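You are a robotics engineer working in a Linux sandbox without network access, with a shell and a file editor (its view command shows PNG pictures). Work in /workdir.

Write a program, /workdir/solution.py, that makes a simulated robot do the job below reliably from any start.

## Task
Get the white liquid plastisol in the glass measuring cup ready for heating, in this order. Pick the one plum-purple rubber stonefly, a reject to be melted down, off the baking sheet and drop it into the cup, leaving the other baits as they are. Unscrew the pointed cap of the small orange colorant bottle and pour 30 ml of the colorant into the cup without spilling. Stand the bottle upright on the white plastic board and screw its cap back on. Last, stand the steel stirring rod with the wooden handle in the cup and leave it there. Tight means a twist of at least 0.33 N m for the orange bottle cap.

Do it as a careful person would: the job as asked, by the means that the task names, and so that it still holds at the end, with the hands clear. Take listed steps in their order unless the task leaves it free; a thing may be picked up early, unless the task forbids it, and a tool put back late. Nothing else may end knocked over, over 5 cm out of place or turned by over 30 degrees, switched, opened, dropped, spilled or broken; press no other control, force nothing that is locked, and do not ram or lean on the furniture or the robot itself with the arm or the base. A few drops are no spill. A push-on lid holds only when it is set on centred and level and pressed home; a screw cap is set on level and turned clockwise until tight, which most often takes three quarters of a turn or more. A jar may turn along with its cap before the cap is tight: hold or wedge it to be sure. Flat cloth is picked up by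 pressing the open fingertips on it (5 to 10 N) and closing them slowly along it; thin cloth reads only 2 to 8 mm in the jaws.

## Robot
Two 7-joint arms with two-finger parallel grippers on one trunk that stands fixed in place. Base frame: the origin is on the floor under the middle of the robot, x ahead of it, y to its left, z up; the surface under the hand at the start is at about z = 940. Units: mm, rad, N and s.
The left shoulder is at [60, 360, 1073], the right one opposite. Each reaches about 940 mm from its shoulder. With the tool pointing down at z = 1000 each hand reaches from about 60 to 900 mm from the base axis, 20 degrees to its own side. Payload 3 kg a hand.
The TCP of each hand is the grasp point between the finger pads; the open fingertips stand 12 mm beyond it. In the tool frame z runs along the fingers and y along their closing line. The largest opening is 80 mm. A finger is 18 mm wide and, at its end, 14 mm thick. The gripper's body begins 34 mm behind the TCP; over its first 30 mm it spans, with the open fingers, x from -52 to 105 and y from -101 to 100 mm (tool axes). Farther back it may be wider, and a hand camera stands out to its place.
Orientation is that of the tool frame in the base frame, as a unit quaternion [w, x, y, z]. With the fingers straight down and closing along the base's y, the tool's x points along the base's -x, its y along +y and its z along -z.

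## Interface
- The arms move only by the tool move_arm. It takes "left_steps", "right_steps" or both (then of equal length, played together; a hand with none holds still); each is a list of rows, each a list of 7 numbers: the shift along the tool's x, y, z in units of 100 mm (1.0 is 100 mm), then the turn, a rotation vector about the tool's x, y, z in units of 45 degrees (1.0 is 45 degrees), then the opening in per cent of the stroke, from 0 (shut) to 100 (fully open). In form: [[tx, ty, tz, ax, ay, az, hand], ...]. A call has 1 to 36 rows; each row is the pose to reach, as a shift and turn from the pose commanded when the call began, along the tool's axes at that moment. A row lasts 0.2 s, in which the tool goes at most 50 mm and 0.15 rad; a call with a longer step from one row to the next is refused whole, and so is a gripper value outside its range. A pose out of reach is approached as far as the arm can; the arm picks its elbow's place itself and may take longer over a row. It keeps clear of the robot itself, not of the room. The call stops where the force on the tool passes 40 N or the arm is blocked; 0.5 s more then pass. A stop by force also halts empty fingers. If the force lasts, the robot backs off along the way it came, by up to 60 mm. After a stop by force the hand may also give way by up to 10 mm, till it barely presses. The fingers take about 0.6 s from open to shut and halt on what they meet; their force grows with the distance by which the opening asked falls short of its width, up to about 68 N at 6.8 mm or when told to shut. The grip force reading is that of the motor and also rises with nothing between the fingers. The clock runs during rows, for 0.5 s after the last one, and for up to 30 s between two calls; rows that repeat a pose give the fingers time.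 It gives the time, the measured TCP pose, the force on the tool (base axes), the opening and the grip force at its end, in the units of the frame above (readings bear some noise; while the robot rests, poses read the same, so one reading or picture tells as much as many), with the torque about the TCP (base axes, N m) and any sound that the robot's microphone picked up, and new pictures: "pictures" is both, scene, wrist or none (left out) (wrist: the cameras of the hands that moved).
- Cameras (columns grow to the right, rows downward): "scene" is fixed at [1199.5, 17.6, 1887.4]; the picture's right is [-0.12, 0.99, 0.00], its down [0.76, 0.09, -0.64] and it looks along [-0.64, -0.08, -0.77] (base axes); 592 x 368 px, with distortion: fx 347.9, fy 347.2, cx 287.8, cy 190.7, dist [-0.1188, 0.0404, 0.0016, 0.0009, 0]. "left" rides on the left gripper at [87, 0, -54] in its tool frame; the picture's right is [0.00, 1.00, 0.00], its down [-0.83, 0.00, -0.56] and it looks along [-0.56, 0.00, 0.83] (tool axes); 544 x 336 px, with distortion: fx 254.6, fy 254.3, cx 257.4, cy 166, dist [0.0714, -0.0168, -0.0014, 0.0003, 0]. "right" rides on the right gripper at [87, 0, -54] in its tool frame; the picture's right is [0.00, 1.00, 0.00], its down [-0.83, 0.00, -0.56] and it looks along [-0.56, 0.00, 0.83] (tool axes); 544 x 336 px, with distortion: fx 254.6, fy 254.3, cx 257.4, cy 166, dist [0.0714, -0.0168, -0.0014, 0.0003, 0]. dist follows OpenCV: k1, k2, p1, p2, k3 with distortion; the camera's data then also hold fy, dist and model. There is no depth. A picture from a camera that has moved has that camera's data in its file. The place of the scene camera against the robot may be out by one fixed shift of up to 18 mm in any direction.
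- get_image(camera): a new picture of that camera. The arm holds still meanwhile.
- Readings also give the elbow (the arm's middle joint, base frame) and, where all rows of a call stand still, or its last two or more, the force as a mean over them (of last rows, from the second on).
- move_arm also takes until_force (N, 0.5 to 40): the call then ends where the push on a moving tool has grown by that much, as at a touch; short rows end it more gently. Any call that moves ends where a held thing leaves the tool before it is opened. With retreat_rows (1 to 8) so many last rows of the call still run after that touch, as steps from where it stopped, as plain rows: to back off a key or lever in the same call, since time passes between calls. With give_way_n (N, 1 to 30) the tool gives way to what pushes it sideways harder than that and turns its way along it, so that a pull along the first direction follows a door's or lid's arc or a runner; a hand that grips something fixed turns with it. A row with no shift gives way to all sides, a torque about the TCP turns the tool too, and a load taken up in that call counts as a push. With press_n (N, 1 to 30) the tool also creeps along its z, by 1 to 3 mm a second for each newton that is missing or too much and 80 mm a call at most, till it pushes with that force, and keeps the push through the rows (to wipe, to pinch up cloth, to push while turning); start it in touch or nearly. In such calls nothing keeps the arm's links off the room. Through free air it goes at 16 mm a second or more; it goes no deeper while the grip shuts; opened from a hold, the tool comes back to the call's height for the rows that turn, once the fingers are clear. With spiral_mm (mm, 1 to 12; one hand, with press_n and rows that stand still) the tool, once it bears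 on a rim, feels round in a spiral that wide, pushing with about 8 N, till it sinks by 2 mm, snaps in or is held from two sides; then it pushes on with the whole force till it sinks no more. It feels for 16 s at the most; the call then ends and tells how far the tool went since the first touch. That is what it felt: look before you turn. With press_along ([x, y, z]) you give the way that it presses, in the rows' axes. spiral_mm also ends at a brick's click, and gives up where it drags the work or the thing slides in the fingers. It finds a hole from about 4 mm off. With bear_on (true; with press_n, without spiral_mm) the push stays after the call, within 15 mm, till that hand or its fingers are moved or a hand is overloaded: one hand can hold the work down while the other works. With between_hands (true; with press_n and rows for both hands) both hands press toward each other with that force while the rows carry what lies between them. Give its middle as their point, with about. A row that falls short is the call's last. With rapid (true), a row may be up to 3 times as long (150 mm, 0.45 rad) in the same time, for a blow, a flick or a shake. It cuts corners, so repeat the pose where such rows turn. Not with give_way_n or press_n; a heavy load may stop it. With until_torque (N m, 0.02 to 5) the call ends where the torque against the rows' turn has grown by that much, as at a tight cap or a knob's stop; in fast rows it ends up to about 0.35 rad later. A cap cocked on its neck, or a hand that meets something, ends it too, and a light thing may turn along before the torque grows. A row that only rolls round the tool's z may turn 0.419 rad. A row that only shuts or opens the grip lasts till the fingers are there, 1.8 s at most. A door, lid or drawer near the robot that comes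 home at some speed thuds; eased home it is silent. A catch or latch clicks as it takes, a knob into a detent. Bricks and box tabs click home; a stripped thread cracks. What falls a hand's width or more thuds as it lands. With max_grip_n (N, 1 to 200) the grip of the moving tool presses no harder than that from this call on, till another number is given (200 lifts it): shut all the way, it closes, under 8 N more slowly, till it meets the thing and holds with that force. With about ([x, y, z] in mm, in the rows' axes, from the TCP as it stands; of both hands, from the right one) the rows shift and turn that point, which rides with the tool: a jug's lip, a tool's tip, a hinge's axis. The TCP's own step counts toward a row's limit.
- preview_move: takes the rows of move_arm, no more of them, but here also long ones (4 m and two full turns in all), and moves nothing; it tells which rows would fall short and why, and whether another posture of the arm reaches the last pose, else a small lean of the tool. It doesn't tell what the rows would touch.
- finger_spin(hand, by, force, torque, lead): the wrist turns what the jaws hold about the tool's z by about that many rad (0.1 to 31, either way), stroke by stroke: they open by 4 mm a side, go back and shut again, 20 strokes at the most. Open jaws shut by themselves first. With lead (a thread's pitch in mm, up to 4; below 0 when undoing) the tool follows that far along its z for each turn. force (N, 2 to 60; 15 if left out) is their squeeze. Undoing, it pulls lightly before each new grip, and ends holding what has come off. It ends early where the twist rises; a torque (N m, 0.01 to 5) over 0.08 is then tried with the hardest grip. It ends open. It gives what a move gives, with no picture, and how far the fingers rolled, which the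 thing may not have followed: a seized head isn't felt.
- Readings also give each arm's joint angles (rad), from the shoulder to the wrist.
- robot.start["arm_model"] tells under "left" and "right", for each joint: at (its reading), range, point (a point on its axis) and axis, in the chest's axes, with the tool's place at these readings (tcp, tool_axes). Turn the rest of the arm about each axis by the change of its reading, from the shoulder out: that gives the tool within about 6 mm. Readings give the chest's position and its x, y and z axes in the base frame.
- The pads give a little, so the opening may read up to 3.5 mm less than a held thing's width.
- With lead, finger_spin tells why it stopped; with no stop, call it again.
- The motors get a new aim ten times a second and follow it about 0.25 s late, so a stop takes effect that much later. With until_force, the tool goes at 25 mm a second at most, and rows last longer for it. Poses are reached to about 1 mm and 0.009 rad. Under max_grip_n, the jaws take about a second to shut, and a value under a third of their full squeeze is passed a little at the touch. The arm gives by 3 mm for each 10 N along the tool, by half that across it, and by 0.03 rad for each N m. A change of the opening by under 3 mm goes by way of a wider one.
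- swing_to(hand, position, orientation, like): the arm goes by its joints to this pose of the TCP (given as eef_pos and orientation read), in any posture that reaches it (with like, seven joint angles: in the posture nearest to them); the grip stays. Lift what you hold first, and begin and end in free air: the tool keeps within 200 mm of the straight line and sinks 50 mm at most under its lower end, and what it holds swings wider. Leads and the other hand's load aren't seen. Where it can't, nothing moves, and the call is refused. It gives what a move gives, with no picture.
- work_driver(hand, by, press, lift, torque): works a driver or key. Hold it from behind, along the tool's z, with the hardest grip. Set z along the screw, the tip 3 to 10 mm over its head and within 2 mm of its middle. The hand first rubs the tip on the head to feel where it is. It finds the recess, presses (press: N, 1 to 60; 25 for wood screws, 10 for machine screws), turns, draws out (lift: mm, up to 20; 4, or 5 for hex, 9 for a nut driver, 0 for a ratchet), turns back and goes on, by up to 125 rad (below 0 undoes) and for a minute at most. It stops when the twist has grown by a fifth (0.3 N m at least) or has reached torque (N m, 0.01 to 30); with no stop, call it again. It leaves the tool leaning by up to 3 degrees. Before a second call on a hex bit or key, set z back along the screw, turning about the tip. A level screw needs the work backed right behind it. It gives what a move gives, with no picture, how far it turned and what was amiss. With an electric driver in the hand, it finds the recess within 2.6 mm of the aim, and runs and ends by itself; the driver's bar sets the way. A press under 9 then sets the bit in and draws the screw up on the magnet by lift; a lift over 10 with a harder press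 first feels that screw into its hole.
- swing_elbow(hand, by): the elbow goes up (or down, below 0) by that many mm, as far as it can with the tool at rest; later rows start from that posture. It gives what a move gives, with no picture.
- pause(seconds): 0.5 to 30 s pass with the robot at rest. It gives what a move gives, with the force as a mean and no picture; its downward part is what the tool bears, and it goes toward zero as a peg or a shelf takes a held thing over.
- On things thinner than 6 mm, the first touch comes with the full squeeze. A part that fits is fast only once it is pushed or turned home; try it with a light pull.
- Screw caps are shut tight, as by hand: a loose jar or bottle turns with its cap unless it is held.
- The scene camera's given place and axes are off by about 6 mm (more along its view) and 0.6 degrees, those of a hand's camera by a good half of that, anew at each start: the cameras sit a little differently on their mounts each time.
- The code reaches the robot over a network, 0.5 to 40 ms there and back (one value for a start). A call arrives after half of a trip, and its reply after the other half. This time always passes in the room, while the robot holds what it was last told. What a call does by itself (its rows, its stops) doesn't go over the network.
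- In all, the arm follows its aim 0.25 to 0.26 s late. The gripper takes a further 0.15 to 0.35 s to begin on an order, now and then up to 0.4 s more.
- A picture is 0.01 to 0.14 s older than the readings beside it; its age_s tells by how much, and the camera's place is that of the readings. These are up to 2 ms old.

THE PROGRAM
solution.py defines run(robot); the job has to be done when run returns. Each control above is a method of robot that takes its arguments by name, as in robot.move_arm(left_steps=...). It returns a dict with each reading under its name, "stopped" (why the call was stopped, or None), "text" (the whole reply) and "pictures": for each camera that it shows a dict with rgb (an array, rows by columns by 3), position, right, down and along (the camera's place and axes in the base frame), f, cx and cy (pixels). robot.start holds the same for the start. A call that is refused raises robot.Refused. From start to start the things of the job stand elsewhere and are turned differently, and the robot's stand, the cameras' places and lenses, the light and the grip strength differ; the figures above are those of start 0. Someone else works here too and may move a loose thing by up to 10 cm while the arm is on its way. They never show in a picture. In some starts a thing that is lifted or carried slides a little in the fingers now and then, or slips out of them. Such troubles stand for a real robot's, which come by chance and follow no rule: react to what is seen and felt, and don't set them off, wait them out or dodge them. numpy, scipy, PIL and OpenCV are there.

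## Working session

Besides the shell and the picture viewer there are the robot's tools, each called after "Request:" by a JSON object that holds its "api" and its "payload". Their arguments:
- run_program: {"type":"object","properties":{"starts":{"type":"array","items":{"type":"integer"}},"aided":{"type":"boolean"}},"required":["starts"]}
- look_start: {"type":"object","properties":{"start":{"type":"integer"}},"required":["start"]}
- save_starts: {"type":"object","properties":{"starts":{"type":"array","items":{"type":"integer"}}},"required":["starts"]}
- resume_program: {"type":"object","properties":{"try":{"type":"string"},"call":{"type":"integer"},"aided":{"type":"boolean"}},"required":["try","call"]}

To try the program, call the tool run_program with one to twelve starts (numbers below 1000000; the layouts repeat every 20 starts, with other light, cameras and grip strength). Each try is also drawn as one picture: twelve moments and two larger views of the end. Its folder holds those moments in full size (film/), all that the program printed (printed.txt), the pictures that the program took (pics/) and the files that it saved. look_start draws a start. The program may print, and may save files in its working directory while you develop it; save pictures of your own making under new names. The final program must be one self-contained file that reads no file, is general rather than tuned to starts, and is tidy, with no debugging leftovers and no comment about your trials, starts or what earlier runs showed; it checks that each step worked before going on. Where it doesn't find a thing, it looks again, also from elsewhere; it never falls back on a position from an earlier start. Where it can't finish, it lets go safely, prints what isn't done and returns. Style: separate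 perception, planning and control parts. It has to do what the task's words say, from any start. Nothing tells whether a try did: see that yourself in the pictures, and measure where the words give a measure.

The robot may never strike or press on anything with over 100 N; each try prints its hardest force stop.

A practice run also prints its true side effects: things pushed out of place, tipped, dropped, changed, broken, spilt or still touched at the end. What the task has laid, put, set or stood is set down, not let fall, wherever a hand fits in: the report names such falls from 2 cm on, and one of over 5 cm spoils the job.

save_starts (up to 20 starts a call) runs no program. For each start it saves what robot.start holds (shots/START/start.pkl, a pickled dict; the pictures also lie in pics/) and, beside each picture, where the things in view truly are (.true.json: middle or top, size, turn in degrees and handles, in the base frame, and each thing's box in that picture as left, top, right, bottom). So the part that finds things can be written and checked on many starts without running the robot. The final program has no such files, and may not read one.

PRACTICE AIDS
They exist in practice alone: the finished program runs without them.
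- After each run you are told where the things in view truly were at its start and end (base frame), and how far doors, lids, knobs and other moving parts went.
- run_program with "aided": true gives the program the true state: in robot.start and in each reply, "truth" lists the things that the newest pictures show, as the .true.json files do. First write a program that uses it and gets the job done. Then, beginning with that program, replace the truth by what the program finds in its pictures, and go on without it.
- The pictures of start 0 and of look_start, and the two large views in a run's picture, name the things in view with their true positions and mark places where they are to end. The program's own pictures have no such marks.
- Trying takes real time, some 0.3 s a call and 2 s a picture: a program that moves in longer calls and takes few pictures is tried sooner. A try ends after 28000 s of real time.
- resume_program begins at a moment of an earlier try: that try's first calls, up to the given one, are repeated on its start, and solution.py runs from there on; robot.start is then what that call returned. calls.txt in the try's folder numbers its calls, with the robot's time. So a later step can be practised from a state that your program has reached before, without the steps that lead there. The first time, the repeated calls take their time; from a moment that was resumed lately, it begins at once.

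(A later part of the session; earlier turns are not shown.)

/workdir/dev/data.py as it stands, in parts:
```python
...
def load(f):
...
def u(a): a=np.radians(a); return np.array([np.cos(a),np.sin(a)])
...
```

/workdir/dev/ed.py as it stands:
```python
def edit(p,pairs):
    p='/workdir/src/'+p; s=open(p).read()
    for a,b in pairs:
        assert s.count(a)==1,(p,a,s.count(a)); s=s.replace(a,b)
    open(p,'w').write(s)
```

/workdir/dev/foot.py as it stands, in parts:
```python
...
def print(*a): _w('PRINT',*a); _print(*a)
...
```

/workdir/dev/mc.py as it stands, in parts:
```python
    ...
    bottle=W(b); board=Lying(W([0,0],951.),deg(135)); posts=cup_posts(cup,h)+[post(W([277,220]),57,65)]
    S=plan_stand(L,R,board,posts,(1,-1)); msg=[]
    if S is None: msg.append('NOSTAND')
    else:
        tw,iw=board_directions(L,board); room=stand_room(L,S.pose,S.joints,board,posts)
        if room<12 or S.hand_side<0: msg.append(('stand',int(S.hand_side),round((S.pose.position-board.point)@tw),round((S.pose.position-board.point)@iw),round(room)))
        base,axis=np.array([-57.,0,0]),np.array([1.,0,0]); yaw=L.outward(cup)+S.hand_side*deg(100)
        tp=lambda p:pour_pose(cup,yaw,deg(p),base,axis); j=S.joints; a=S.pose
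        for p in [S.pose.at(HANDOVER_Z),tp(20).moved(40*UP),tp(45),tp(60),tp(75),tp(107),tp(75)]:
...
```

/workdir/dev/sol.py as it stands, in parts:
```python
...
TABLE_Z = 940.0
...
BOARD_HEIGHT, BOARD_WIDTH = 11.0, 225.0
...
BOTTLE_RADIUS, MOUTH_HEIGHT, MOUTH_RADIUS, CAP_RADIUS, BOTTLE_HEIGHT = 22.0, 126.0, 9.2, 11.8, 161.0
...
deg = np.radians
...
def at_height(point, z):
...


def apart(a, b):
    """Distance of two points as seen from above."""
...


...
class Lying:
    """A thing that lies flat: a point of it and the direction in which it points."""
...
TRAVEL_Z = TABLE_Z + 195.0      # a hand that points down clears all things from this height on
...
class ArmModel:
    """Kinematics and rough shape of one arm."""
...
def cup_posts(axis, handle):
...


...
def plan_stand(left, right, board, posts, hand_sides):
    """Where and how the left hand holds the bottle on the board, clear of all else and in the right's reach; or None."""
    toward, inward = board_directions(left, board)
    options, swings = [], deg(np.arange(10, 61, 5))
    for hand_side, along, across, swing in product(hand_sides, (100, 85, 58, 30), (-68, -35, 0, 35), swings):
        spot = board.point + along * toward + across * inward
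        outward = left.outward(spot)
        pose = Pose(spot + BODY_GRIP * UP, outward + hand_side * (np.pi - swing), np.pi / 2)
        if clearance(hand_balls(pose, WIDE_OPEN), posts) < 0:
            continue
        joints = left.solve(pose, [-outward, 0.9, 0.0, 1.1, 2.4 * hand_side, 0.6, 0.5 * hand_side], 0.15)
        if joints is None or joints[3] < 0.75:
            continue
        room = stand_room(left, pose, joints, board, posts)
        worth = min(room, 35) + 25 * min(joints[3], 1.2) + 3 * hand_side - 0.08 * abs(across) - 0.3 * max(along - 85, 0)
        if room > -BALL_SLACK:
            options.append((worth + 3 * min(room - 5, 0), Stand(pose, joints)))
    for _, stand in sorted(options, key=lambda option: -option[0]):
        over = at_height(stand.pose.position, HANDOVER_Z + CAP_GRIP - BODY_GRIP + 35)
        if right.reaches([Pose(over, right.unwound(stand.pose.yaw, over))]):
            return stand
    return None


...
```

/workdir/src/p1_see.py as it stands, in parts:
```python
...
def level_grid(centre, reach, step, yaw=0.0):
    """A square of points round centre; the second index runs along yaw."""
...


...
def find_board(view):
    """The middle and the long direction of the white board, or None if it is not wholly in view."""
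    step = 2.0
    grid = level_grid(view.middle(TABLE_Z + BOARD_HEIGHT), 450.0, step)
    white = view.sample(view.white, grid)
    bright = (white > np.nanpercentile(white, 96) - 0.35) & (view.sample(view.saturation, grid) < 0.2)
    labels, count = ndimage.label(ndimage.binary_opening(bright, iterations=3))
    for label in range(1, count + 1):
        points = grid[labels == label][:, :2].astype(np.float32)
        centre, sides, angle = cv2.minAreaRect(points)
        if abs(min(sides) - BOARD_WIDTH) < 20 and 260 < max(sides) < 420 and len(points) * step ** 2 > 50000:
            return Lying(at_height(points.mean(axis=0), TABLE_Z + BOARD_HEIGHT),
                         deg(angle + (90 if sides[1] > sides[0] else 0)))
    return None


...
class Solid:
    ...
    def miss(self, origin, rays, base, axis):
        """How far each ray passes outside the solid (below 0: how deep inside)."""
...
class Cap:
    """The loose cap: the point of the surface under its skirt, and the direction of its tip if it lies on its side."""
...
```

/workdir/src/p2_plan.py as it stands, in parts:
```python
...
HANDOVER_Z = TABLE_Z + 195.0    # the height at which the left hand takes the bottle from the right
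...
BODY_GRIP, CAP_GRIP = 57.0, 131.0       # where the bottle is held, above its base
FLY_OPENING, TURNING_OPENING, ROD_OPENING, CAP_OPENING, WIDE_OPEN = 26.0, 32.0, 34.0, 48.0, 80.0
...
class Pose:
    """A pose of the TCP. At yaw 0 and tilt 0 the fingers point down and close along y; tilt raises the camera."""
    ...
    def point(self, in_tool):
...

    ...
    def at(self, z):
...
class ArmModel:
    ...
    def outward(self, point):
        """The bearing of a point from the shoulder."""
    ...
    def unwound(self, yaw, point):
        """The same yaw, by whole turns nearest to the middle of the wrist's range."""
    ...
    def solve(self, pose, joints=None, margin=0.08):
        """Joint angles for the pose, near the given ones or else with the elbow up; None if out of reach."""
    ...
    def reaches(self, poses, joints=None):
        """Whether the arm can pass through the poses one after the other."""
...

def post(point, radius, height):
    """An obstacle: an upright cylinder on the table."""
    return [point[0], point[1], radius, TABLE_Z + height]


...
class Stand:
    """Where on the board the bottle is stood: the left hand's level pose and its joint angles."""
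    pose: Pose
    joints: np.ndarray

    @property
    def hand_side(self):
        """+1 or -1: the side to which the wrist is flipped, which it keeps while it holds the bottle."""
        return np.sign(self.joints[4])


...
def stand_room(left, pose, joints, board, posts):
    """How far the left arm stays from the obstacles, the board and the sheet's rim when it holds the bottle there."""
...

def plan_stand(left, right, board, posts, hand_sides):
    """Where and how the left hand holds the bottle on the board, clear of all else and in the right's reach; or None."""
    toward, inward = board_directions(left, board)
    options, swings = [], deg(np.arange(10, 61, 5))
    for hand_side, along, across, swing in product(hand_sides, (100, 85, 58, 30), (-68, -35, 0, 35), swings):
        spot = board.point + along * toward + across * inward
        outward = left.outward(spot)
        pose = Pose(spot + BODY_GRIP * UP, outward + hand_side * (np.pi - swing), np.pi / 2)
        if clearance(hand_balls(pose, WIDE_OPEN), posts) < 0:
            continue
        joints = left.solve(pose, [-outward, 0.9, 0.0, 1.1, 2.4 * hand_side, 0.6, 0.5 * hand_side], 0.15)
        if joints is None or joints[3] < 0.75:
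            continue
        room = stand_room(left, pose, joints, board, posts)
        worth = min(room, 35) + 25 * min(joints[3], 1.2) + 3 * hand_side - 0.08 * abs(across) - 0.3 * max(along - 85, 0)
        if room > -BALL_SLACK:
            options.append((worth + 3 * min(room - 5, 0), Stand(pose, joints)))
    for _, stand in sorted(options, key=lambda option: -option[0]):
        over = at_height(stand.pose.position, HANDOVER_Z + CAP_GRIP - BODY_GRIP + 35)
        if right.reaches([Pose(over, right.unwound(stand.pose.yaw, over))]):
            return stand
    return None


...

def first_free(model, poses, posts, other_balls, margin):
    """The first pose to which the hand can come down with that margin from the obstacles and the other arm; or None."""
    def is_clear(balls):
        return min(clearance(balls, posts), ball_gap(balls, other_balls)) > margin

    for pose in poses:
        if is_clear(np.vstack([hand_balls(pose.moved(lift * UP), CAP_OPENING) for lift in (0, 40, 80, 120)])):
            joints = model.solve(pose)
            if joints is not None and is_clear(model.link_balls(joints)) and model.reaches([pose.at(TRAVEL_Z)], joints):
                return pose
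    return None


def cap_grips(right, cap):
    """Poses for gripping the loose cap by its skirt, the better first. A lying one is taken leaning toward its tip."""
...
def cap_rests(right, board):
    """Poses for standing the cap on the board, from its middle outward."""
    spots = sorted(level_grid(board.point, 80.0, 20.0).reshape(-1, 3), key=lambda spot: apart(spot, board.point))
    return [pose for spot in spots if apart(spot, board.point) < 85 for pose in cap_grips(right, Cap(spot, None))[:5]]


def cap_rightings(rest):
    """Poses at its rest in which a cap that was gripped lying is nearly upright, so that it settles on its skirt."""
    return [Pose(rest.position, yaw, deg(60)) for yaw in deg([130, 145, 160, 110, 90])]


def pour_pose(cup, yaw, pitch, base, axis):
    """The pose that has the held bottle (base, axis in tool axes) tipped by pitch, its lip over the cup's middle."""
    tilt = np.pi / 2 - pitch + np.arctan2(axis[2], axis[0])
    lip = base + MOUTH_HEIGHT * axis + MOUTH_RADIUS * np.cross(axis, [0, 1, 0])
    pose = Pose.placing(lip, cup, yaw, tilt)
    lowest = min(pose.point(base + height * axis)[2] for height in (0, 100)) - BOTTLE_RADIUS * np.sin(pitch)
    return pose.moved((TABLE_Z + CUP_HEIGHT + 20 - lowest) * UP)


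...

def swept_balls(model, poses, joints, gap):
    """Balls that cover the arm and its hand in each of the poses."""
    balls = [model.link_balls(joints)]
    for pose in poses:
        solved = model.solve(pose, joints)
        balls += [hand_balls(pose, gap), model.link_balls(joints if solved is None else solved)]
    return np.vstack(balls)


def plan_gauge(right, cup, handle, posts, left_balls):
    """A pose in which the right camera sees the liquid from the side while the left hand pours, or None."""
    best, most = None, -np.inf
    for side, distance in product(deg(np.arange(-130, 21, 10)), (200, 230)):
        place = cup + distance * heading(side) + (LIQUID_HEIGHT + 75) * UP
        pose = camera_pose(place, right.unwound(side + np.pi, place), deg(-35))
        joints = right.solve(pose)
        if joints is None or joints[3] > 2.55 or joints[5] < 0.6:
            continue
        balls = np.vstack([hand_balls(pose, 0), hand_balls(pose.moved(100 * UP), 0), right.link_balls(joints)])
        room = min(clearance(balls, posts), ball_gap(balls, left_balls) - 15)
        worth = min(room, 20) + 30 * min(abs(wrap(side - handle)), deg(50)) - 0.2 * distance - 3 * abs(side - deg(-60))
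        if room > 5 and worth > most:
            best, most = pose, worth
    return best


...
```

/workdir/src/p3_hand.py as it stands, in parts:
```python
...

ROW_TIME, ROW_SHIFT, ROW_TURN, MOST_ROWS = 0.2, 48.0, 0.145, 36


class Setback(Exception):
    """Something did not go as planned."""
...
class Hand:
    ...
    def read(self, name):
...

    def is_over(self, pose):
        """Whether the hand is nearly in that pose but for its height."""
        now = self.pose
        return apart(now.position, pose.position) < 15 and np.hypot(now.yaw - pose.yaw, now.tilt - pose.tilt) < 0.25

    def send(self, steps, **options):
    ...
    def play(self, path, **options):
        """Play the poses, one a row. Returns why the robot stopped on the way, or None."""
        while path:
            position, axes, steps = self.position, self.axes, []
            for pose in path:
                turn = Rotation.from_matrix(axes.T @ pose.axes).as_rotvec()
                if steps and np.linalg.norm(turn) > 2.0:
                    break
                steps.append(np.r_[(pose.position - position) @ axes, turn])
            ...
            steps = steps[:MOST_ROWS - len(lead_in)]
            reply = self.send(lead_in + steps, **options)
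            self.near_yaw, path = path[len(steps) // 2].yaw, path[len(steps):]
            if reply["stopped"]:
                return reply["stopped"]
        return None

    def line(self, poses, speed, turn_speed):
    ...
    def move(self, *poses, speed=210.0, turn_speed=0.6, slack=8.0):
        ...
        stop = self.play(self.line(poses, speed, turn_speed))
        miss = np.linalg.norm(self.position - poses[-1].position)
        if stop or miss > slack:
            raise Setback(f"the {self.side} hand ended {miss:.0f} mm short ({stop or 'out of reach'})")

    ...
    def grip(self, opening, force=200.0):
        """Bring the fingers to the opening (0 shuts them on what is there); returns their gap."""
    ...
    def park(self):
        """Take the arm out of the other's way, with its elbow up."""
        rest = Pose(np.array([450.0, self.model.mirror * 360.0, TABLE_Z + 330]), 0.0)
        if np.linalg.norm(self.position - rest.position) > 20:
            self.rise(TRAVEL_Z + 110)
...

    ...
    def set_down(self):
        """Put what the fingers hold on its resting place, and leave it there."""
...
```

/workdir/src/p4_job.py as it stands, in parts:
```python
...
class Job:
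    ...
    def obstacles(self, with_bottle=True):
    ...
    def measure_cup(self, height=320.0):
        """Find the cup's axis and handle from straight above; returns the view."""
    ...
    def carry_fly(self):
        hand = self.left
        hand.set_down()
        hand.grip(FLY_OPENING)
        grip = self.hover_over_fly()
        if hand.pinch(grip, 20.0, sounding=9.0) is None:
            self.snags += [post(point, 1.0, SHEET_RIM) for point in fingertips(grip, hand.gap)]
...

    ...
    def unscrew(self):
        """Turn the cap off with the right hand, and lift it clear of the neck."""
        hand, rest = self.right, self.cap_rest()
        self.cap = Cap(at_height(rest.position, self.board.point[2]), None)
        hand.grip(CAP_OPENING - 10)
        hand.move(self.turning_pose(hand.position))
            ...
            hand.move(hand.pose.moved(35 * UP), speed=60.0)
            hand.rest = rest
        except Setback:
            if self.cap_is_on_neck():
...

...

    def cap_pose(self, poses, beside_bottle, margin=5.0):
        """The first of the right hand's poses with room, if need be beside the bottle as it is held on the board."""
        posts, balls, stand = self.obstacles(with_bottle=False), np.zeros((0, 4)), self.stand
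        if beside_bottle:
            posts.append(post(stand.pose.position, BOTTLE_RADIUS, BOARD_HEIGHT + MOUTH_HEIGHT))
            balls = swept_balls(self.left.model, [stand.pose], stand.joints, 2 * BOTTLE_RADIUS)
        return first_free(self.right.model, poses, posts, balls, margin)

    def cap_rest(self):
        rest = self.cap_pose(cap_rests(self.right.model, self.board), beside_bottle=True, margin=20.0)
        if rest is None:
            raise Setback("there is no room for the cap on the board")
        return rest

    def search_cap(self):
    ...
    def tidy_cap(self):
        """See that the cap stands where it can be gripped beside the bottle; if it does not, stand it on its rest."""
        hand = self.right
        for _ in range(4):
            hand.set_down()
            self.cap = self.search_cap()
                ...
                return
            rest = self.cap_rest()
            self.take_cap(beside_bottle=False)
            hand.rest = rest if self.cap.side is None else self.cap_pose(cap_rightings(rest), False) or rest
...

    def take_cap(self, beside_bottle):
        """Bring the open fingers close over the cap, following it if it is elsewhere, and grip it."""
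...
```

View /workdir/dev/o.png

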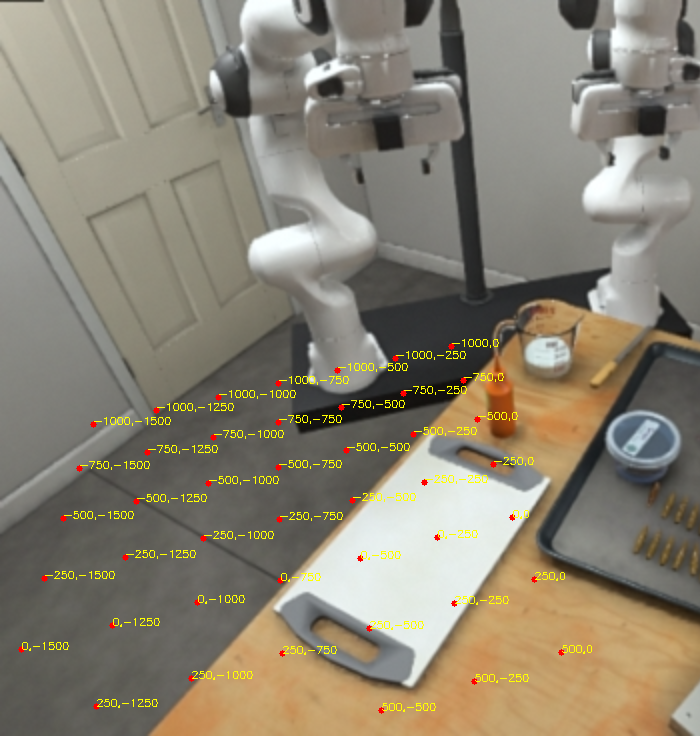

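```bash
cd /workdir; cat > /tmp/e2.py <<'EOF'
import sys; sys.path.insert(0,'/workdir/dev')
from ed import edit
edit('p3_hand.py',[
("""ROW_TIME, ROW_SHIFT, ROW_TURN, MOST_ROWS = 0.2, 48.0, 0.145, 36
""","""ROW_TIME, ROW_SHIFT, ROW_TURN, MOST_ROWS = 0.2, 48.0, 0.145, 36
PARKING = {"left": (450.0, 360.0, TABLE_Z + 330), "right": (380.0, -560.0, TABLE_Z + 330)}
"""),
("""        rest = Pose(np.array([450.0, self.model.mirror * 360.0, TABLE_Z + 330]), 0.0)
""","""        rest = Pose(np.array(PARKING[self.side]), 0.0)
"""),
("""    def is_over(self, pose):""","""    def miss(self, pose):
        \"\"\"How far the hand is from the pose, counting a turn as the shift that it makes 60 mm from the TCP.\"\"\"
        turn = Rotation.from_matrix(self.axes.T @ pose.axes).magnitude()
        return max(np.linalg.norm(self.position - pose.position), 60 * turn)

    def is_over(self, pose):"""),
("""        now = self.pose
        return apart(now.position, pose.position) < 15 and np.hypot(now.yaw - pose.yaw, now.tilt - pose.tilt) < 0.25
""","""        return self.miss(pose.at(self.position[2])) < 15
"""),
("""        \"\"\"Play the poses, one a row. Returns why the robot stopped on the way, or None.\"\"\"
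        while path:
            position, axes, steps = self.position, self.axes, []
""","""        \"\"\"Play the poses, one a row, as far as the arm follows. Returns why the robot stopped on the way, or None.\"\"\"
        while path:
            position, axes, steps, self.near_yaw = self.position, self.axes, [], self.pose.yaw
"""),
("""            self.near_yaw, path = path[len(steps) // 2].yaw, path[len(steps):]
            if reply["stopped"]:
                return reply["stopped"]
        return None
""","""            self.near_yaw = self.pose.yaw
            if reply["stopped"] or self.miss(path[len(steps) - 1]) > 40:
                return reply["stopped"]
            path = path[len(steps):]
        return None
"""),
("""        miss = np.linalg.norm(self.position - poses[-1].position)
        if stop or miss > slack:""","""        miss = self.miss(poses[-1])
        if stop or miss > slack:"""),
])
s=open('/workdir/src/p2_plan.py').read()
a=s.index('def first_free('); b=s.index('def cap_rightings(')
block=s[a:b]; s=s[:a]+s[b:]
a=s.index('def cap_rightings('); b=s.index('def pour_pose(')
block+=s[a:b]; s=s[:a]+s[b:]
a=s.index('def swept_balls('); b=s.index('def plan_gauge(')
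swept=s[a:b]; s=s[:a]+s[b:]
s=s.replace('def post(point, radius, height):',swept+'def post(point, radius, height):')
s=s.replace('def plan_stand(',block+'def plan_stand(')
open('/workdir/src/p2_plan.py','w').write(s)
edit('p2_plan.py',[
('''    """Where on the board the bottle is stood: the left hand's level pose and its joint angles."""
    pose: Pose
    joints: np.ndarray

    @property
    def hand_side(self):
        """+1 or -1: the side to which the wrist is flipped, which it keeps while it holds the bottle."""
        return np.sign(self.joints[4])
''','''    """Where on the board the bottle and its loose cap are stood."""
    pose: Pose              # the left hand's level pose
    hand_side: int          # +1 or -1: the side to which its wrist is flipped as long as it holds the bottle
    balls: np.ndarray       # cover the left arm and the bottle
    cap_rest: Pose          # the right hand's pose
'''),
('''    spots = sorted(level_grid(board.point, 80.0, 20.0).reshape(-1, 3), key=lambda spot: apart(spot, board.point))
    return [pose for spot in spots if apart(spot, board.point) < 85 for pose in cap_grips(right, Cap(spot, None))[:5]]
''','''    spots = level_grid(board.point, 120.0, 20.0, board.yaw)[3:-3].reshape(-1, 3)
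    spots = sorted(spots, key=lambda spot: apart(spot, board.point))
    return [pose for spot in spots for pose in cap_grips(right, Cap(spot, None))[:5]]
'''),
('''Stand(pose, joints)))
    for _, stand in sorted(options, key=lambda option: -option[0]):
        over = at_height(stand.pose.position, HANDOVER_Z + CAP_GRIP - BODY_GRIP + 35)
        if right.reaches([Pose(over, right.unwound(stand.pose.yaw, over))]):
            return stand
    return None
''','''pose, hand_side, joints))
    for _, pose, hand_side, joints in sorted(options, key=lambda option: -option[0]):
        over = at_height(pose.position, HANDOVER_Z + CAP_GRIP - BODY_GRIP + 35)
        if right.reaches([Pose(over, right.unwound(pose.yaw, over))]):
            bottle = [(*pose.point([height - BODY_GRIP, 0, 0]), BOTTLE_RADIUS) for height in range(20, 111, 15)]
            balls = np.vstack([swept_balls(left, [pose], joints, 2 * BOTTLE_RADIUS), bottle])
            cap_rest = first_free(right, cap_rests(right, board), posts, balls, 18.0)
            if cap_rest is not None:
                return Stand(pose, hand_side, balls, cap_rest)
    return None
'''),
])
edit('p4_job.py',[
('''        hand, rest = self.right, self.cap_rest()
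        self.cap = Cap(at_height(rest.position, self.board.point[2]), None)
''','''        hand, self.cap = self.right, self.cap_at_rest()
'''),
("            hand.rest = rest\n        except","            hand.rest = self.stand.cap_rest\n        except"),
('''    def cap_pose(self, poses, beside_bottle, margin=5.0):
        """The first of the right hand's poses with room, if need be beside the bottle as it is held on the board."""
        posts, balls, stand = self.obstacles(with_bottle=False), np.zeros((0, 4)), self.stand
        if beside_bottle:
            posts.append(post(stand.pose.position, BOTTLE_RADIUS, BOARD_HEIGHT + MOUTH_HEIGHT))
            balls = swept_balls(self.left.model, [stand.pose], stand.joints, 2 * BOTTLE_RADIUS)
        return first_free(self.right.model, poses, posts, balls, margin)

    def cap_rest(self):
        rest = self.cap_pose(cap_rests(self.right.model, self.board), beside_bottle=True, margin=20.0)
        if rest is None:
            raise Setback("there is no room for the cap on the board")
        return rest
''','''    def cap_pose(self, poses, beside_bottle):
        """The first of the right hand's poses with room, if need be beside the bottle as it is held on the board."""
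        balls = self.stand.balls if beside_bottle else np.zeros((0, 4))
        return first_free(self.right.model, poses, self.obstacles(with_bottle=False), balls, 5.0)

    def cap_at_rest(self):
        return Cap(at_height(self.stand.cap_rest.position, self.board.point[2]), None)
'''),
('''        hand = self.right
        for _ in range(4):
            hand.set_down()''','''        hand, rest = self.right, self.stand.cap_rest
        for _ in range(4):
            hand.set_down()'''),
('''            rest = self.cap_rest()
            self.take_cap(beside_bottle=False)''','''            self.take_cap(beside_bottle=False)'''),
('''            self.cap = Cap(at_height(rest.position, self.board.point[2]), None)
        raise''','''            self.cap = self.cap_at_rest()
        raise'''),
('''        hand.set_down()
        hand.grip(FLY_OPENING)
''','''        hand.set_down()
        hand.park()
'''),
('''        hand.set_down()
        self.measure_cup()
        way''','''        hand.set_down()
        hand.park()
        self.measure_cup()
        way'''),
])
edit('p1_see.py',[("or None if it is not wholly in view","or None if too little of it is in view")])
s=open('/workdir/dev/mc.py').read()
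s=s.replace("room=stand_room(L,S.pose,S.joints,board,posts)","o=L.outward(S.pose.position); SJ=L.solve(S.pose,[-o,0.9,0,1.1,2.4*S.hand_side,0.6,0.5*S.hand_side],0.15); room=stand_room(L,S.pose,SJ,board,posts); cr=S.cap_rest.position-board.point")
s=s.replace("round(room)))","round(room),'cap',round(cr@tw),round(cr@iw)))").replace("j=S.joints","j=SJ").replace("if room<12 or S.hand_side<0:","if room<12 or S.hand_side<0 or cr@iw<-45:")
s=s.replace("    S=plan_stand(","    t0=time.time(); S=plan_stand(").replace("msg=[]","msg=[] if time.time()-t0<6 else ['slow %.0f'%(time.time()-t0)]")
open('/workdir/dev/mc.py','w').write(s)
EOF
python3 /tmp/e2.py && python3 dev/build.py dev/foot.py && python3 dev/names.py | grep -v "STEP\|MARGIN"; nproc; for k in 1 2 3 4; do timeout 500 python3 dev/mc.py $k 60 > /tmp/mc$k.txt 2>&1 & done; wait; cat /tmp/mc[1-4].txt | cut -c1-200
```

```text
lines 1835 longest 124
2
[-760  390] [418.  -9.] 10 [306.  56.] [512.  27. 940.] ['slow 28', ('stand', 1, 58, -35, 27, 'cap', -40, -60)]
[-760  340] [425. -74.] 145 [273. -55.] [425. -49. 940.] ['slow 10', ('stand', 1, 58, -35, 36, 'cap', -60, -60)]
[-760  390] [396. -19.] 353 [470.  42.] [520.   5. 940.] ['slow 28', ('stand', 1, 58, -35, 1, 'cap', -40, -60)]
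[-760  390] [396. -70.] 349 [382.  53.] [484. -31. 940.] ['slow 10', ('stand', 1, 58, -35, -3, 'cap', -40, -60)]
[-760  340] [485.  12.] 283 [270.  58.] [443.  55. 940.] ['slow 9']
[-709  340] [363.  39.] 310 [448. -11.] [513.  24. 940.] [('stand', -1, 85, -68, 15, 'cap', 0, 20)]
[-709  340] [351.   6.] 259 [437. -51.] [498.  -8. 940.] [('stand', 1, 30, 35, 7, 'cap', -40, -40)]
[-709  340] [455.  31.] 347 [259.  -9.] [442.  83. 940.] ['slow 6']
[-709  390] [420.  -2.] 9 [436. -97.] [479.  70. 940.] ['slow 6', ('stand', 1, 30, -35, 42, 'cap', -80, -60)]
[-659  390] [377. -36.] 114 [ 323. -109.] [450.  51. 940.] [('stand', 1, 30, -35, 30, 'cap', -60, -60)]
[-709  390] [421.  41.] 227 [361. -69.] [508. 101. 940.] ['slow 6', ('stand', 1, 30, -35, 42, 'cap', -80, -60)]
[-659  390] [390. -55.] 26 [287.  50.] [427.  47. 940.] [('stand', 1, 30, -35, 37, 'cap', -60, -60)]
[-760  390] [371. -36.] 151 [372.  66.] [525. -25. 940.] ['slow 9', ('stand', 1, 58, -35, -3, 'cap', -40, -60)]
[-659  390] [410. -25.] 132 [249. -67.] [434.  82. 940.] [('stand', 1, 30, -35, 37, 'cap', -60, -60)]
[-760  390] [475.  -1.] 330 [240.  -7.] [476.  74. 940.] ['slow 13', ('stand', 1, 85, -68, 34, 'cap', -40, -60)]
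[-659  390] [375.  56.] 145 [252.  44.] [517. 115. 940.] [('stand', -1, 85, -68, 34, 'cap', 0, 20)]
[-760  390] [464. -13.] 111 [323.  88.] [475.  58. 940.] ['slow 10']
[-760  390] [471.  -1.] 103 [240.  92.] [480.  71. 940.] ['slow 10']
[-709  390] [354. -76.] 130 [244.  16.] [473. -30. 940.] [('stand', 1, 30, -35, 18, 'cap', -60, -60)]
[-760  340] [394. -50.] 35 [332.  34.] [464. -54. 940.] ['slow 8']
[-760  340] [414. -92.] 29 [276. -23.] [420. -69. 940.] ['slow 8']
[-760  340] [496. -45.] 8 [244.  92.] [395.  22. 940.] ['slow 9']
[-659  390] [350. -38.] 21 [238. -93.] [467.  31. 940.] [('stand', 1, 30, 0, 10, 'cap', -60, -20)]
[-709  340] [445.  31.] 96 [294.  63.] [449.  76. 940.] ['slow 8']
[-709  390] [371.  32.] 299 [271. -59.] [537.  59. 940.] [('stand', -1, 85, -68, 15, 'cap', 0, 20)]
[-760  340] [436. -20.] 195 [275.  54.] [455.  -3. 940.] ['slow 10']
[-760  340] [454. -35.] 243 [273. -36.] [432.  -1. 940.] ['slow 9']
[-659  390] [421. -76.] 348 [400.  65.] [391.  54. 940.] [('stand', 1, 30, -35, 42, 'cap', -60, -60)]
[-760  390] [509.   6.] 100 [405. -64.] [458. 103. 940.] ['slow 10']
[-659  340] [399.  33.] 33 [269. -98.] [447.  80. 940.] [('stand', 1, 30, -35, 36, 'cap', -60, -60)]
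[-760  340] [434.  45.] 279 [303.  84.] [502.  42. 940.] ['slow 10', ('stand', 1, 58, -35, 28, 'cap', -60, -60)]
[-760  340] [464. -78.] 38 [272.  76.] [394. -24. 940.] ['slow 8']
[-709  390] [422.  45.] 221 [356. -65.] [510. 105. 940.] ['slow 6', ('stand', 1, 30, -35, 42, 'cap', -80, -60)]
[-760  340] [356.  15.] 164 [453.  65.] [537. -34. 940.] [('stand', -1, 100, -68, -4, 'cap', 0, 0), 'nogauge']
[-659  340] [410. -13.] 2 [258. -66.] [407.  56. 940.] [('stand', 1, 30, -35, 36, 'cap', -60, -60)]
[-659  340] [400.   1.] 103 [457.  92.] [425.  58. 940.] [('stand', 1, 30, -35, 36, 'cap', -60, -60)]
[-760  340] [384.  -7.] 277 [237. -71.] [501. -30. 940.] ['slow 8', ('stand', 1, 58, 0, 5, 'cap', -40, -40)]
[-760  340] [460.  47.] 312 [426. -99.] [485.  62. 940.] ['slow 12']
[-760  340] [485. -77.] 348 [342.  14.] [381.  -8. 940.] ['slow 9']
[-760  340] [501.  21.] 317 [249. -69.] [438.  72. 940.] ['slow 9']
[-760  340] [487.  56.] 5 [456. -53.] [473.  87. 940.] ['slow 9']
[-760  390] [389. -83.] 268 [231.  37.] [479. -45. 940.] ['slow 10', ('stand', 1, 58, -35, 21, 'cap', -40, -60)]
[-709  340] [430.  45.] 88 [342. -35.] [469.  75. 940.] ['slow 6']
[-659  340] [352.  45.] 344 [264. -78.] [489.  55. 940.] [('stand', -1, 58, -68, 20, 'cap', -20, 20)]
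[-709  340] [449.  60.] 347 [477. -58.] [467.  99. 940.] ['slow 6']
[-760  340] [456. -61.] 338 [287. -77.] [412. -17. 940.] ['slow 10', ('stand', 1, 58, -35, 36, 'cap', -60, -60)]
[-760  340] [471. -86.] 104 [304. -72.] [384. -25. 940.] ['slow 8']
[-659  390] [380. -48.] 20 [226. -42.] [439.  44. 940.] ['slow 6']
[-760  390] [488. -40.] 305 [233.  -0.] [440.  55. 940.] ['slow 10']
[-760  340] [401.  19.] 38 [340. -60.] [507.   0. 940.] ['slow 12']
[-760  340] [370.  33.] 247 [458.  83.] [539. -12. 940.] ['slow 11', ('stand', 1, 58, -68, 1, 'cap', -80, -40)]
[-659  390] [454. -19.] 343 [432.  83.] [407. 118. 940.] [('stand', 1, 30, -35, 48, 'cap', -60, -60)]
[-659  390] [407. -37.] 88 [234. -11.] [428.  71. 940.] [('stand', 1, 30, -35, 45, 'cap', -60, -60)]
[-709  390] [477.   9.] 305 [391. -63.] [446. 118. 940.] ['slow 6']
[-709  390] [411.  45.] 117 [244.  43.] [518.  96. 940.] ['slow 8', ('stand', 1, 30, -35, 37, 'cap', -80, -60)]
[-760  390] [371.   1.] 51 [268.  54.] [551.   1. 940.] ['slow 10', ('stand', -1, 100, -68, -4, 'cap', 0, -20), 'nogauge']
[-709  390] [425. -51.] 249 [388.  33.] [441.  39. 940.] ['slow 6']
[-760  340] [500. -58.] 62 [371. -67.] [384.  15. 940.] ['slow 10']
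[-760  390] [507.  41.] 88 [356. -42.] [484. 125. 940.] ['slow 11']
[-659  390] [401.  21.] 223 [234. -41.] [473. 108. 940.] [('stand', 1, 30, -35, 36, 'cap', -60, -60)]
[-760  390] [354. -87.] 236 [449. -18.] [501. -73. 940.] ['slow 19', ('stand', 1, 85, -35, 3, 'cap', -40, -40)]
[-760  390] [392. -52.] 171 [277. -15.] [499. -21. 940.] ['slow 10', ('stand', 1, 58, -35, 9, 'cap', -40, -60)]
[-709  340] [365.   9.] 335 [448. -89.] [490.   3. 940.] [('stand', -1, 85, -68, 5, 'cap', 0, 20)]
[-709  390] [415. -20.] 53 [267.  47.] [470.  54. 940.] [('stand', 1, 30, -35, 42, 'cap', -80, -60)]
[-760  390] [444.  50.] 74 [441. -75.] [535.  87. 940.] ['slow 12', ('stand', 1, 85, -68, 35, 'cap', -40, -60)]
[-760  340] [382. -61.] 309 [253. -48.] [464. -70. 940.] ['slow 7']
[-659  390] [359.  12.] 133 [349. -84.] [497.  72. 940.] [('stand', -1, 85, -68, 18, 'cap', 0, 20)]
[-760  340] [472. -34.] 137 [311. -37.] [420.  13. 940.] ['slow 9']
[-709  340] [365.  -9.] 332 [466.  67.] [477.  -9. 940.] [('stand', -1, 100, -68, 4, 'cap', 0, 0)]
[-760  390] [365. -68.] 184 [325.  30.] [507. -52. 940.] ['slow 9', ('stand', 1, 58, -35, -1, 'cap', -40, -60)]
[-760  340] [383.  51.] 88 [258. -51.] [544.  10. 940.] ['slow 11']
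[-709  340] [387. -11.] 337 [253. -23.] [460.   5. 940.] [('stand', 1, 30, -68, 11, 'cap', -100, 0)]
[-760  340] [447. -68.] 276 [222. -97.] [414. -29. 940.] ['slow 9']
[-760  340] [490. -58.] 241 [325. -54.] [391.   8. 940.] ['slow 9']
[-659  390] [401. -37.] 275 [349.  55.] [432.  67. 940.] [('stand', 1, 30, -35, 39, 'cap', -60, -60)]
[-760  390] [376. -25.] 314 [367.  93.] [529. -13. 940.] ['slow 10', ('stand', 1, 85, -68, -4, 'cap', -40, -60)]
[-709  340] [406.  26.] 247 [227.   3.] [473.  44. 940.] ['slow 6']
[-709  390] [456.   6.] 141 [313.  41.] [459. 101. 940.] ['slow 6']
[-760  390] [416. -53.] 138 [347.  29.] [482.  -5. 940.] ['slow 12', ('stand', 1, 58, -35, 28, 'cap', -60, -60)]
[-760  390] [352.  32.] 156 [264.  19.] [587.  10. 940.] ['slow 7', ('stand', -1, 100, -68, 5, 'cap', 0, -20), 'nogauge']
[-760  340] [383.  -1.] 175 [269.  -5.] [507. -27. 940.] ['slow 11', ('stand', 1, 58, -68, 5, 'cap', -80, -40)]
[-760  390] [500. -92.] 239 [305. -81.] [395.  27. 940.] ['slow 10']
[-760  390] [473. -85.] 76 [391.  53.] [419.  13. 940.] ['slow 9']
[-760  340] [426. -28.] 339 [251.  88.] [457. -15. 940.] ['slow 11']
[-709  390] [454.  32.] 55 [324.  19.] [479. 118. 940.] ['slow 6']
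[-760  340] [488. -30.] 89 [278.  27.] [412.  27. 940.] ['slow 9']
[-760  340] [390. -47.] 93 [297. -42.] [468. -54. 940.] ['slow 8']
[-760  340] [390.  -0.] 263 [297. -38.] [502. -21. 940.] ['slow 7', ('stand', 1, 58, 0, 9, 'cap', -40, -40)]
[-760  390] [508. -82.] 26 [417.  -6.] [396.  40. 940.] ['slow 10']
[-760  340] [455.  24.] 25 [328. -11.] [474.  42. 940.] ['slow 9']
[-760  390] [438. -13.] 352 [356. -92.] [495.  39. 940.] ['slow 59', ('stand', 1, 58, -35, 28, 'cap', -40, -60)]
[-709  340] [448.  20.] 226 [316. -54.] [439.  70. 940.] ['slow 7']
[-760  340] [445. -41.] 213 [396.  61.] [435. -11. 940.] ['slow 8']
[-760  390] [411. -18.] 162 [ 274. -100.] [510.  17. 940.] ['slow 14', ('stand', 1, 58, -35, 23, 'cap', -40, -60)]
[-659  390] [413. -15.] 142 [370.  79.] [439.  91. 940.] [('stand', 1, 30, -35, 36, 'cap', -60, -60)]
[-659  390] [358. -35.] 15 [242.  60.] [463.  38. 940.] [('stand', 1, 30, -35, 15, 'cap', -60, -60)]
[-659  390] [400.  28.] 14 [269.  56.] [479. 113. 940.] [('stand', 1, 30, -35, 35, 'cap', -60, -60)]
[-709  390] [379.  42.] 196 [476. -32.] [539.  72. 940.] ['slow 7', ('stand', 1, 30, -68, 33, 'cap', -100, -60)]
[-760  390] [372. -17.] 178 [350.  91.] [538. -10. 940.] ['slow 15', 'NOSTAND']
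[-659  340] [387. -13.] 231 [290.  85.] [424.  39. 940.] [('stand', 1, 30, -35, 36, 'cap', -60, -60)]
[-760  340] [462. -20.] 78 [400.  52.] [437.  15. 940.] ['slow 8']
[-760  390] [413.  21.] 15 [318. -37.] [536.  45. 940.] ['slow 20', ('stand', 1, 58, -35, 29, 'cap', -40, -60)]
[-760  390] [421. -17.] 344 [300.  59.] [504.  24. 940.] ['slow 42', ('stand', 1, 58, -35, 10, 'cap', -40, -60)]
[-760  390] [453. -58.] 182 [239.  37.] [452.  18. 940.] ['slow 10']
[-709  390] [403.  24.] 184 [268. -50.] [509.  76. 940.] ['slow 6', ('stand', 1, 30, -35, 38, 'cap', -80, -60)]
[-709  390] [378.  37.] 107 [322. -82.] [536.  68. 940.] ['slow 8', ('stand', 1, 30, -68, 28, 'cap', -100, -60)]
[-760  340] [474.  22.] 44 [382. -56.] [458.  54. 940.] ['slow 8']
[-659  390] [372.  -3.] 320 [458.  37.] [477.  71. 940.] [('stand', -1, 58, -68, 13, 'cap', -20, 20)]
[-760  390] [507. -78.] 313 [296.  62.] [399.  41. 940.] ['slow 9']
[-760  340] [427. -73.] 290 [296. -11.] [424. -47. 940.] ['slow 8']
[-709  390] [411.  44.] 184 [301.   1.] [517.  96. 940.] ['slow 6', ('stand', 1, 30, -35, 42, 'cap', -80, -60)]
[-760  390] [503. -56.] 92 [286.  21.] [418.  54. 940.] ['slow 10']
[-760  340] [356. -70.] 294 [264. -57.] [477. -95. 940.] [('stand', 1, 85, 35, 12, 'cap', 0, 0)]
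[-709  390] [419.   6.] 196 [342.  78.] [485.  75. 940.] ['slow 7', ('stand', 1, 30, -35, 42, 'cap', -80, -60)]
[-760  340] [477.  22.] 334 [324. -22.] [456.  55. 940.] ['slow 8']
[-760  340] [498.  46.] 344 [367.  66.] [458.  87. 940.] ['slow 9']
[-760  340] [512. -27.] 280 [352.  69.] [397.  46. 940.] ['slow 9']
[-659  340] [404.  28.] 180 [244.  32.] [441.  81. 940.] ['slow 6']
[-709  390] [378.  49.] 2 [468.  18.] [544.  77. 940.] ['slow 9', ('stand', 1, 30, -68, 33, 'cap', -100, -60)]
[-760  340] [377. -26.] 155 [243. -58.] [492. -49. 940.] ['slow 9', ('stand', 1, 85, 35, -4, 'cap', 0, 0)]
[-760  340] [485. -71.] 240 [243.  27.] [384.  -4. 940.] ['slow 10']
[-659  340] [351.   3.] 82 [458. -88.] [461.  25. 940.] [('stand', 1, 30, 0, 9, 'cap', -60, -20)]
[-760  340] [403. -39.] 333 [390.  95.] [465. -39. 940.] ['slow 7', ('stand', 1, 85, 35, -2, 'cap', 0, 0)]
[-760  340] [393.  49.] 295 [382. -77.] [534.  15. 940.] [('stand', -1, 85, -68, 7, 'cap', 0, 20)]
```

```bash
cd /workdir; cat > /tmp/e3.py <<'EOF'
import sys; sys.path.insert(0,'/workdir/dev')
from ed import edit
edit('p2_plan.py',[
('''    spots = sorted(spots, key=lambda spot: apart(spot, board.point))
    return [pose for spot in spots for pose in cap_grips(right, Cap(spot, None))[:5]]
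''','''    choices = [cap_grips(right, Cap(spot, None))[:5] for spot in sorted(spots, key=lambda spot: apart(spot, board.point))]
    return [pose for poses in choices if right.reaches([poses[0].at(TRAVEL_Z)]) for pose in poses]
'''),
("    options, swings = [], deg(np.arange(10, 61, 5))\n","    options, swings, rests = [], deg(np.arange(10, 61, 5)), cap_rests(right, board)\n"),
("first_free(right, cap_rests(right, board), posts","first_free(right, rests, posts"),
])
EOF
python3 /tmp/e3.py; python3 dev/build.py dev/foot.py; cat > dev/mc4.py <<'EOF'
import sys; sys.path.insert(0,'/workdir/dev')
import sol,numpy as np,time,itertools
from sol import *
from data import *
np.set_printoptions(precision=0,suppress=True,linewidth=200)
st=pickle.load(open(f'/workdir/shots/0/start.pkl','rb')); L=ArmModel(st,'left'); R=ArmModel(st,'right')
A=np.array([u(135),u(45)])
ff=sol.first_free
def spy(m,poses,posts,balls,margin):
    t=time.time(); r=ff(m,poses,posts,balls,margin); print('  ff',balls[-1,:3],r is not None,len(poses),'%.1f'%(time.time()-t), '' if r else [mm for mm in (12,6,0) if ff(m,poses,posts,balls,mm)]); return r
sol.first_free=spy
for off,c,h in (([-760,390],[372,-17],178),([-760,390],[438,-13],352),([-760,390],[421,-17],344)):
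    W=lambda p,z=940.:np.r_[(np.array(off)+np.array(p))@A,z]
    board=Lying(W([0,0],951.),deg(135)); posts=cup_posts(W(c),deg(h))+[post(W([277,220]),57,65)]
    t=time.time(); S=sol.plan_stand(L,R,board,posts,(1,-1)); print(time.time()-t,S and (S.pose,S.cap_rest))
EOF
python3 dev/mc4.py | cut -c1-200
```

```text
  ff [ 724. -269. 1061.] False 210 0.6 [12, 6, 0]
5.630990743637085 None
  ff [ 724. -269. 1061.] False 210 0.6 [12, 6, 0]
  ff [ 724. -269. 1061.] False 210 0.6 [12, 6, 0]
  ff [ 724. -269. 1061.] False 210 0.6 [12, 6, 0]
  ff [ 724. -269. 1061.] False 210 0.6 [12, 6, 0]
  ff [ 747. -245. 1061.] True 210 0.3 
10.388034582138062 (Pose(position=array([ 747., -245., 1008.]), yaw=np.float64(1.9831599892767144), tilt=1.5707963267948966), Pose(position=array([ 799., -332.,  964.]), yaw=np.float64(1.9571367440581
  ff [ 724. -269. 1061.] False 210 0.6 [12, 6, 0]
  ff [ 724. -269. 1061.] False 210 0.6 [12, 6, 0]
  ff [ 724. -269. 1061.] False 210 0.6 [12, 6, 0]
  ff [ 747. -245. 1061.] True 210 0.3 
8.701571702957153 (Pose(position=array([ 747., -245., 1008.]), yaw=np.float64(1.9831599892767144), tilt=1.5707963267948966), Pose(position=array([ 799., -332.,  964.]), yaw=np.float64(1.95713674405812
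```

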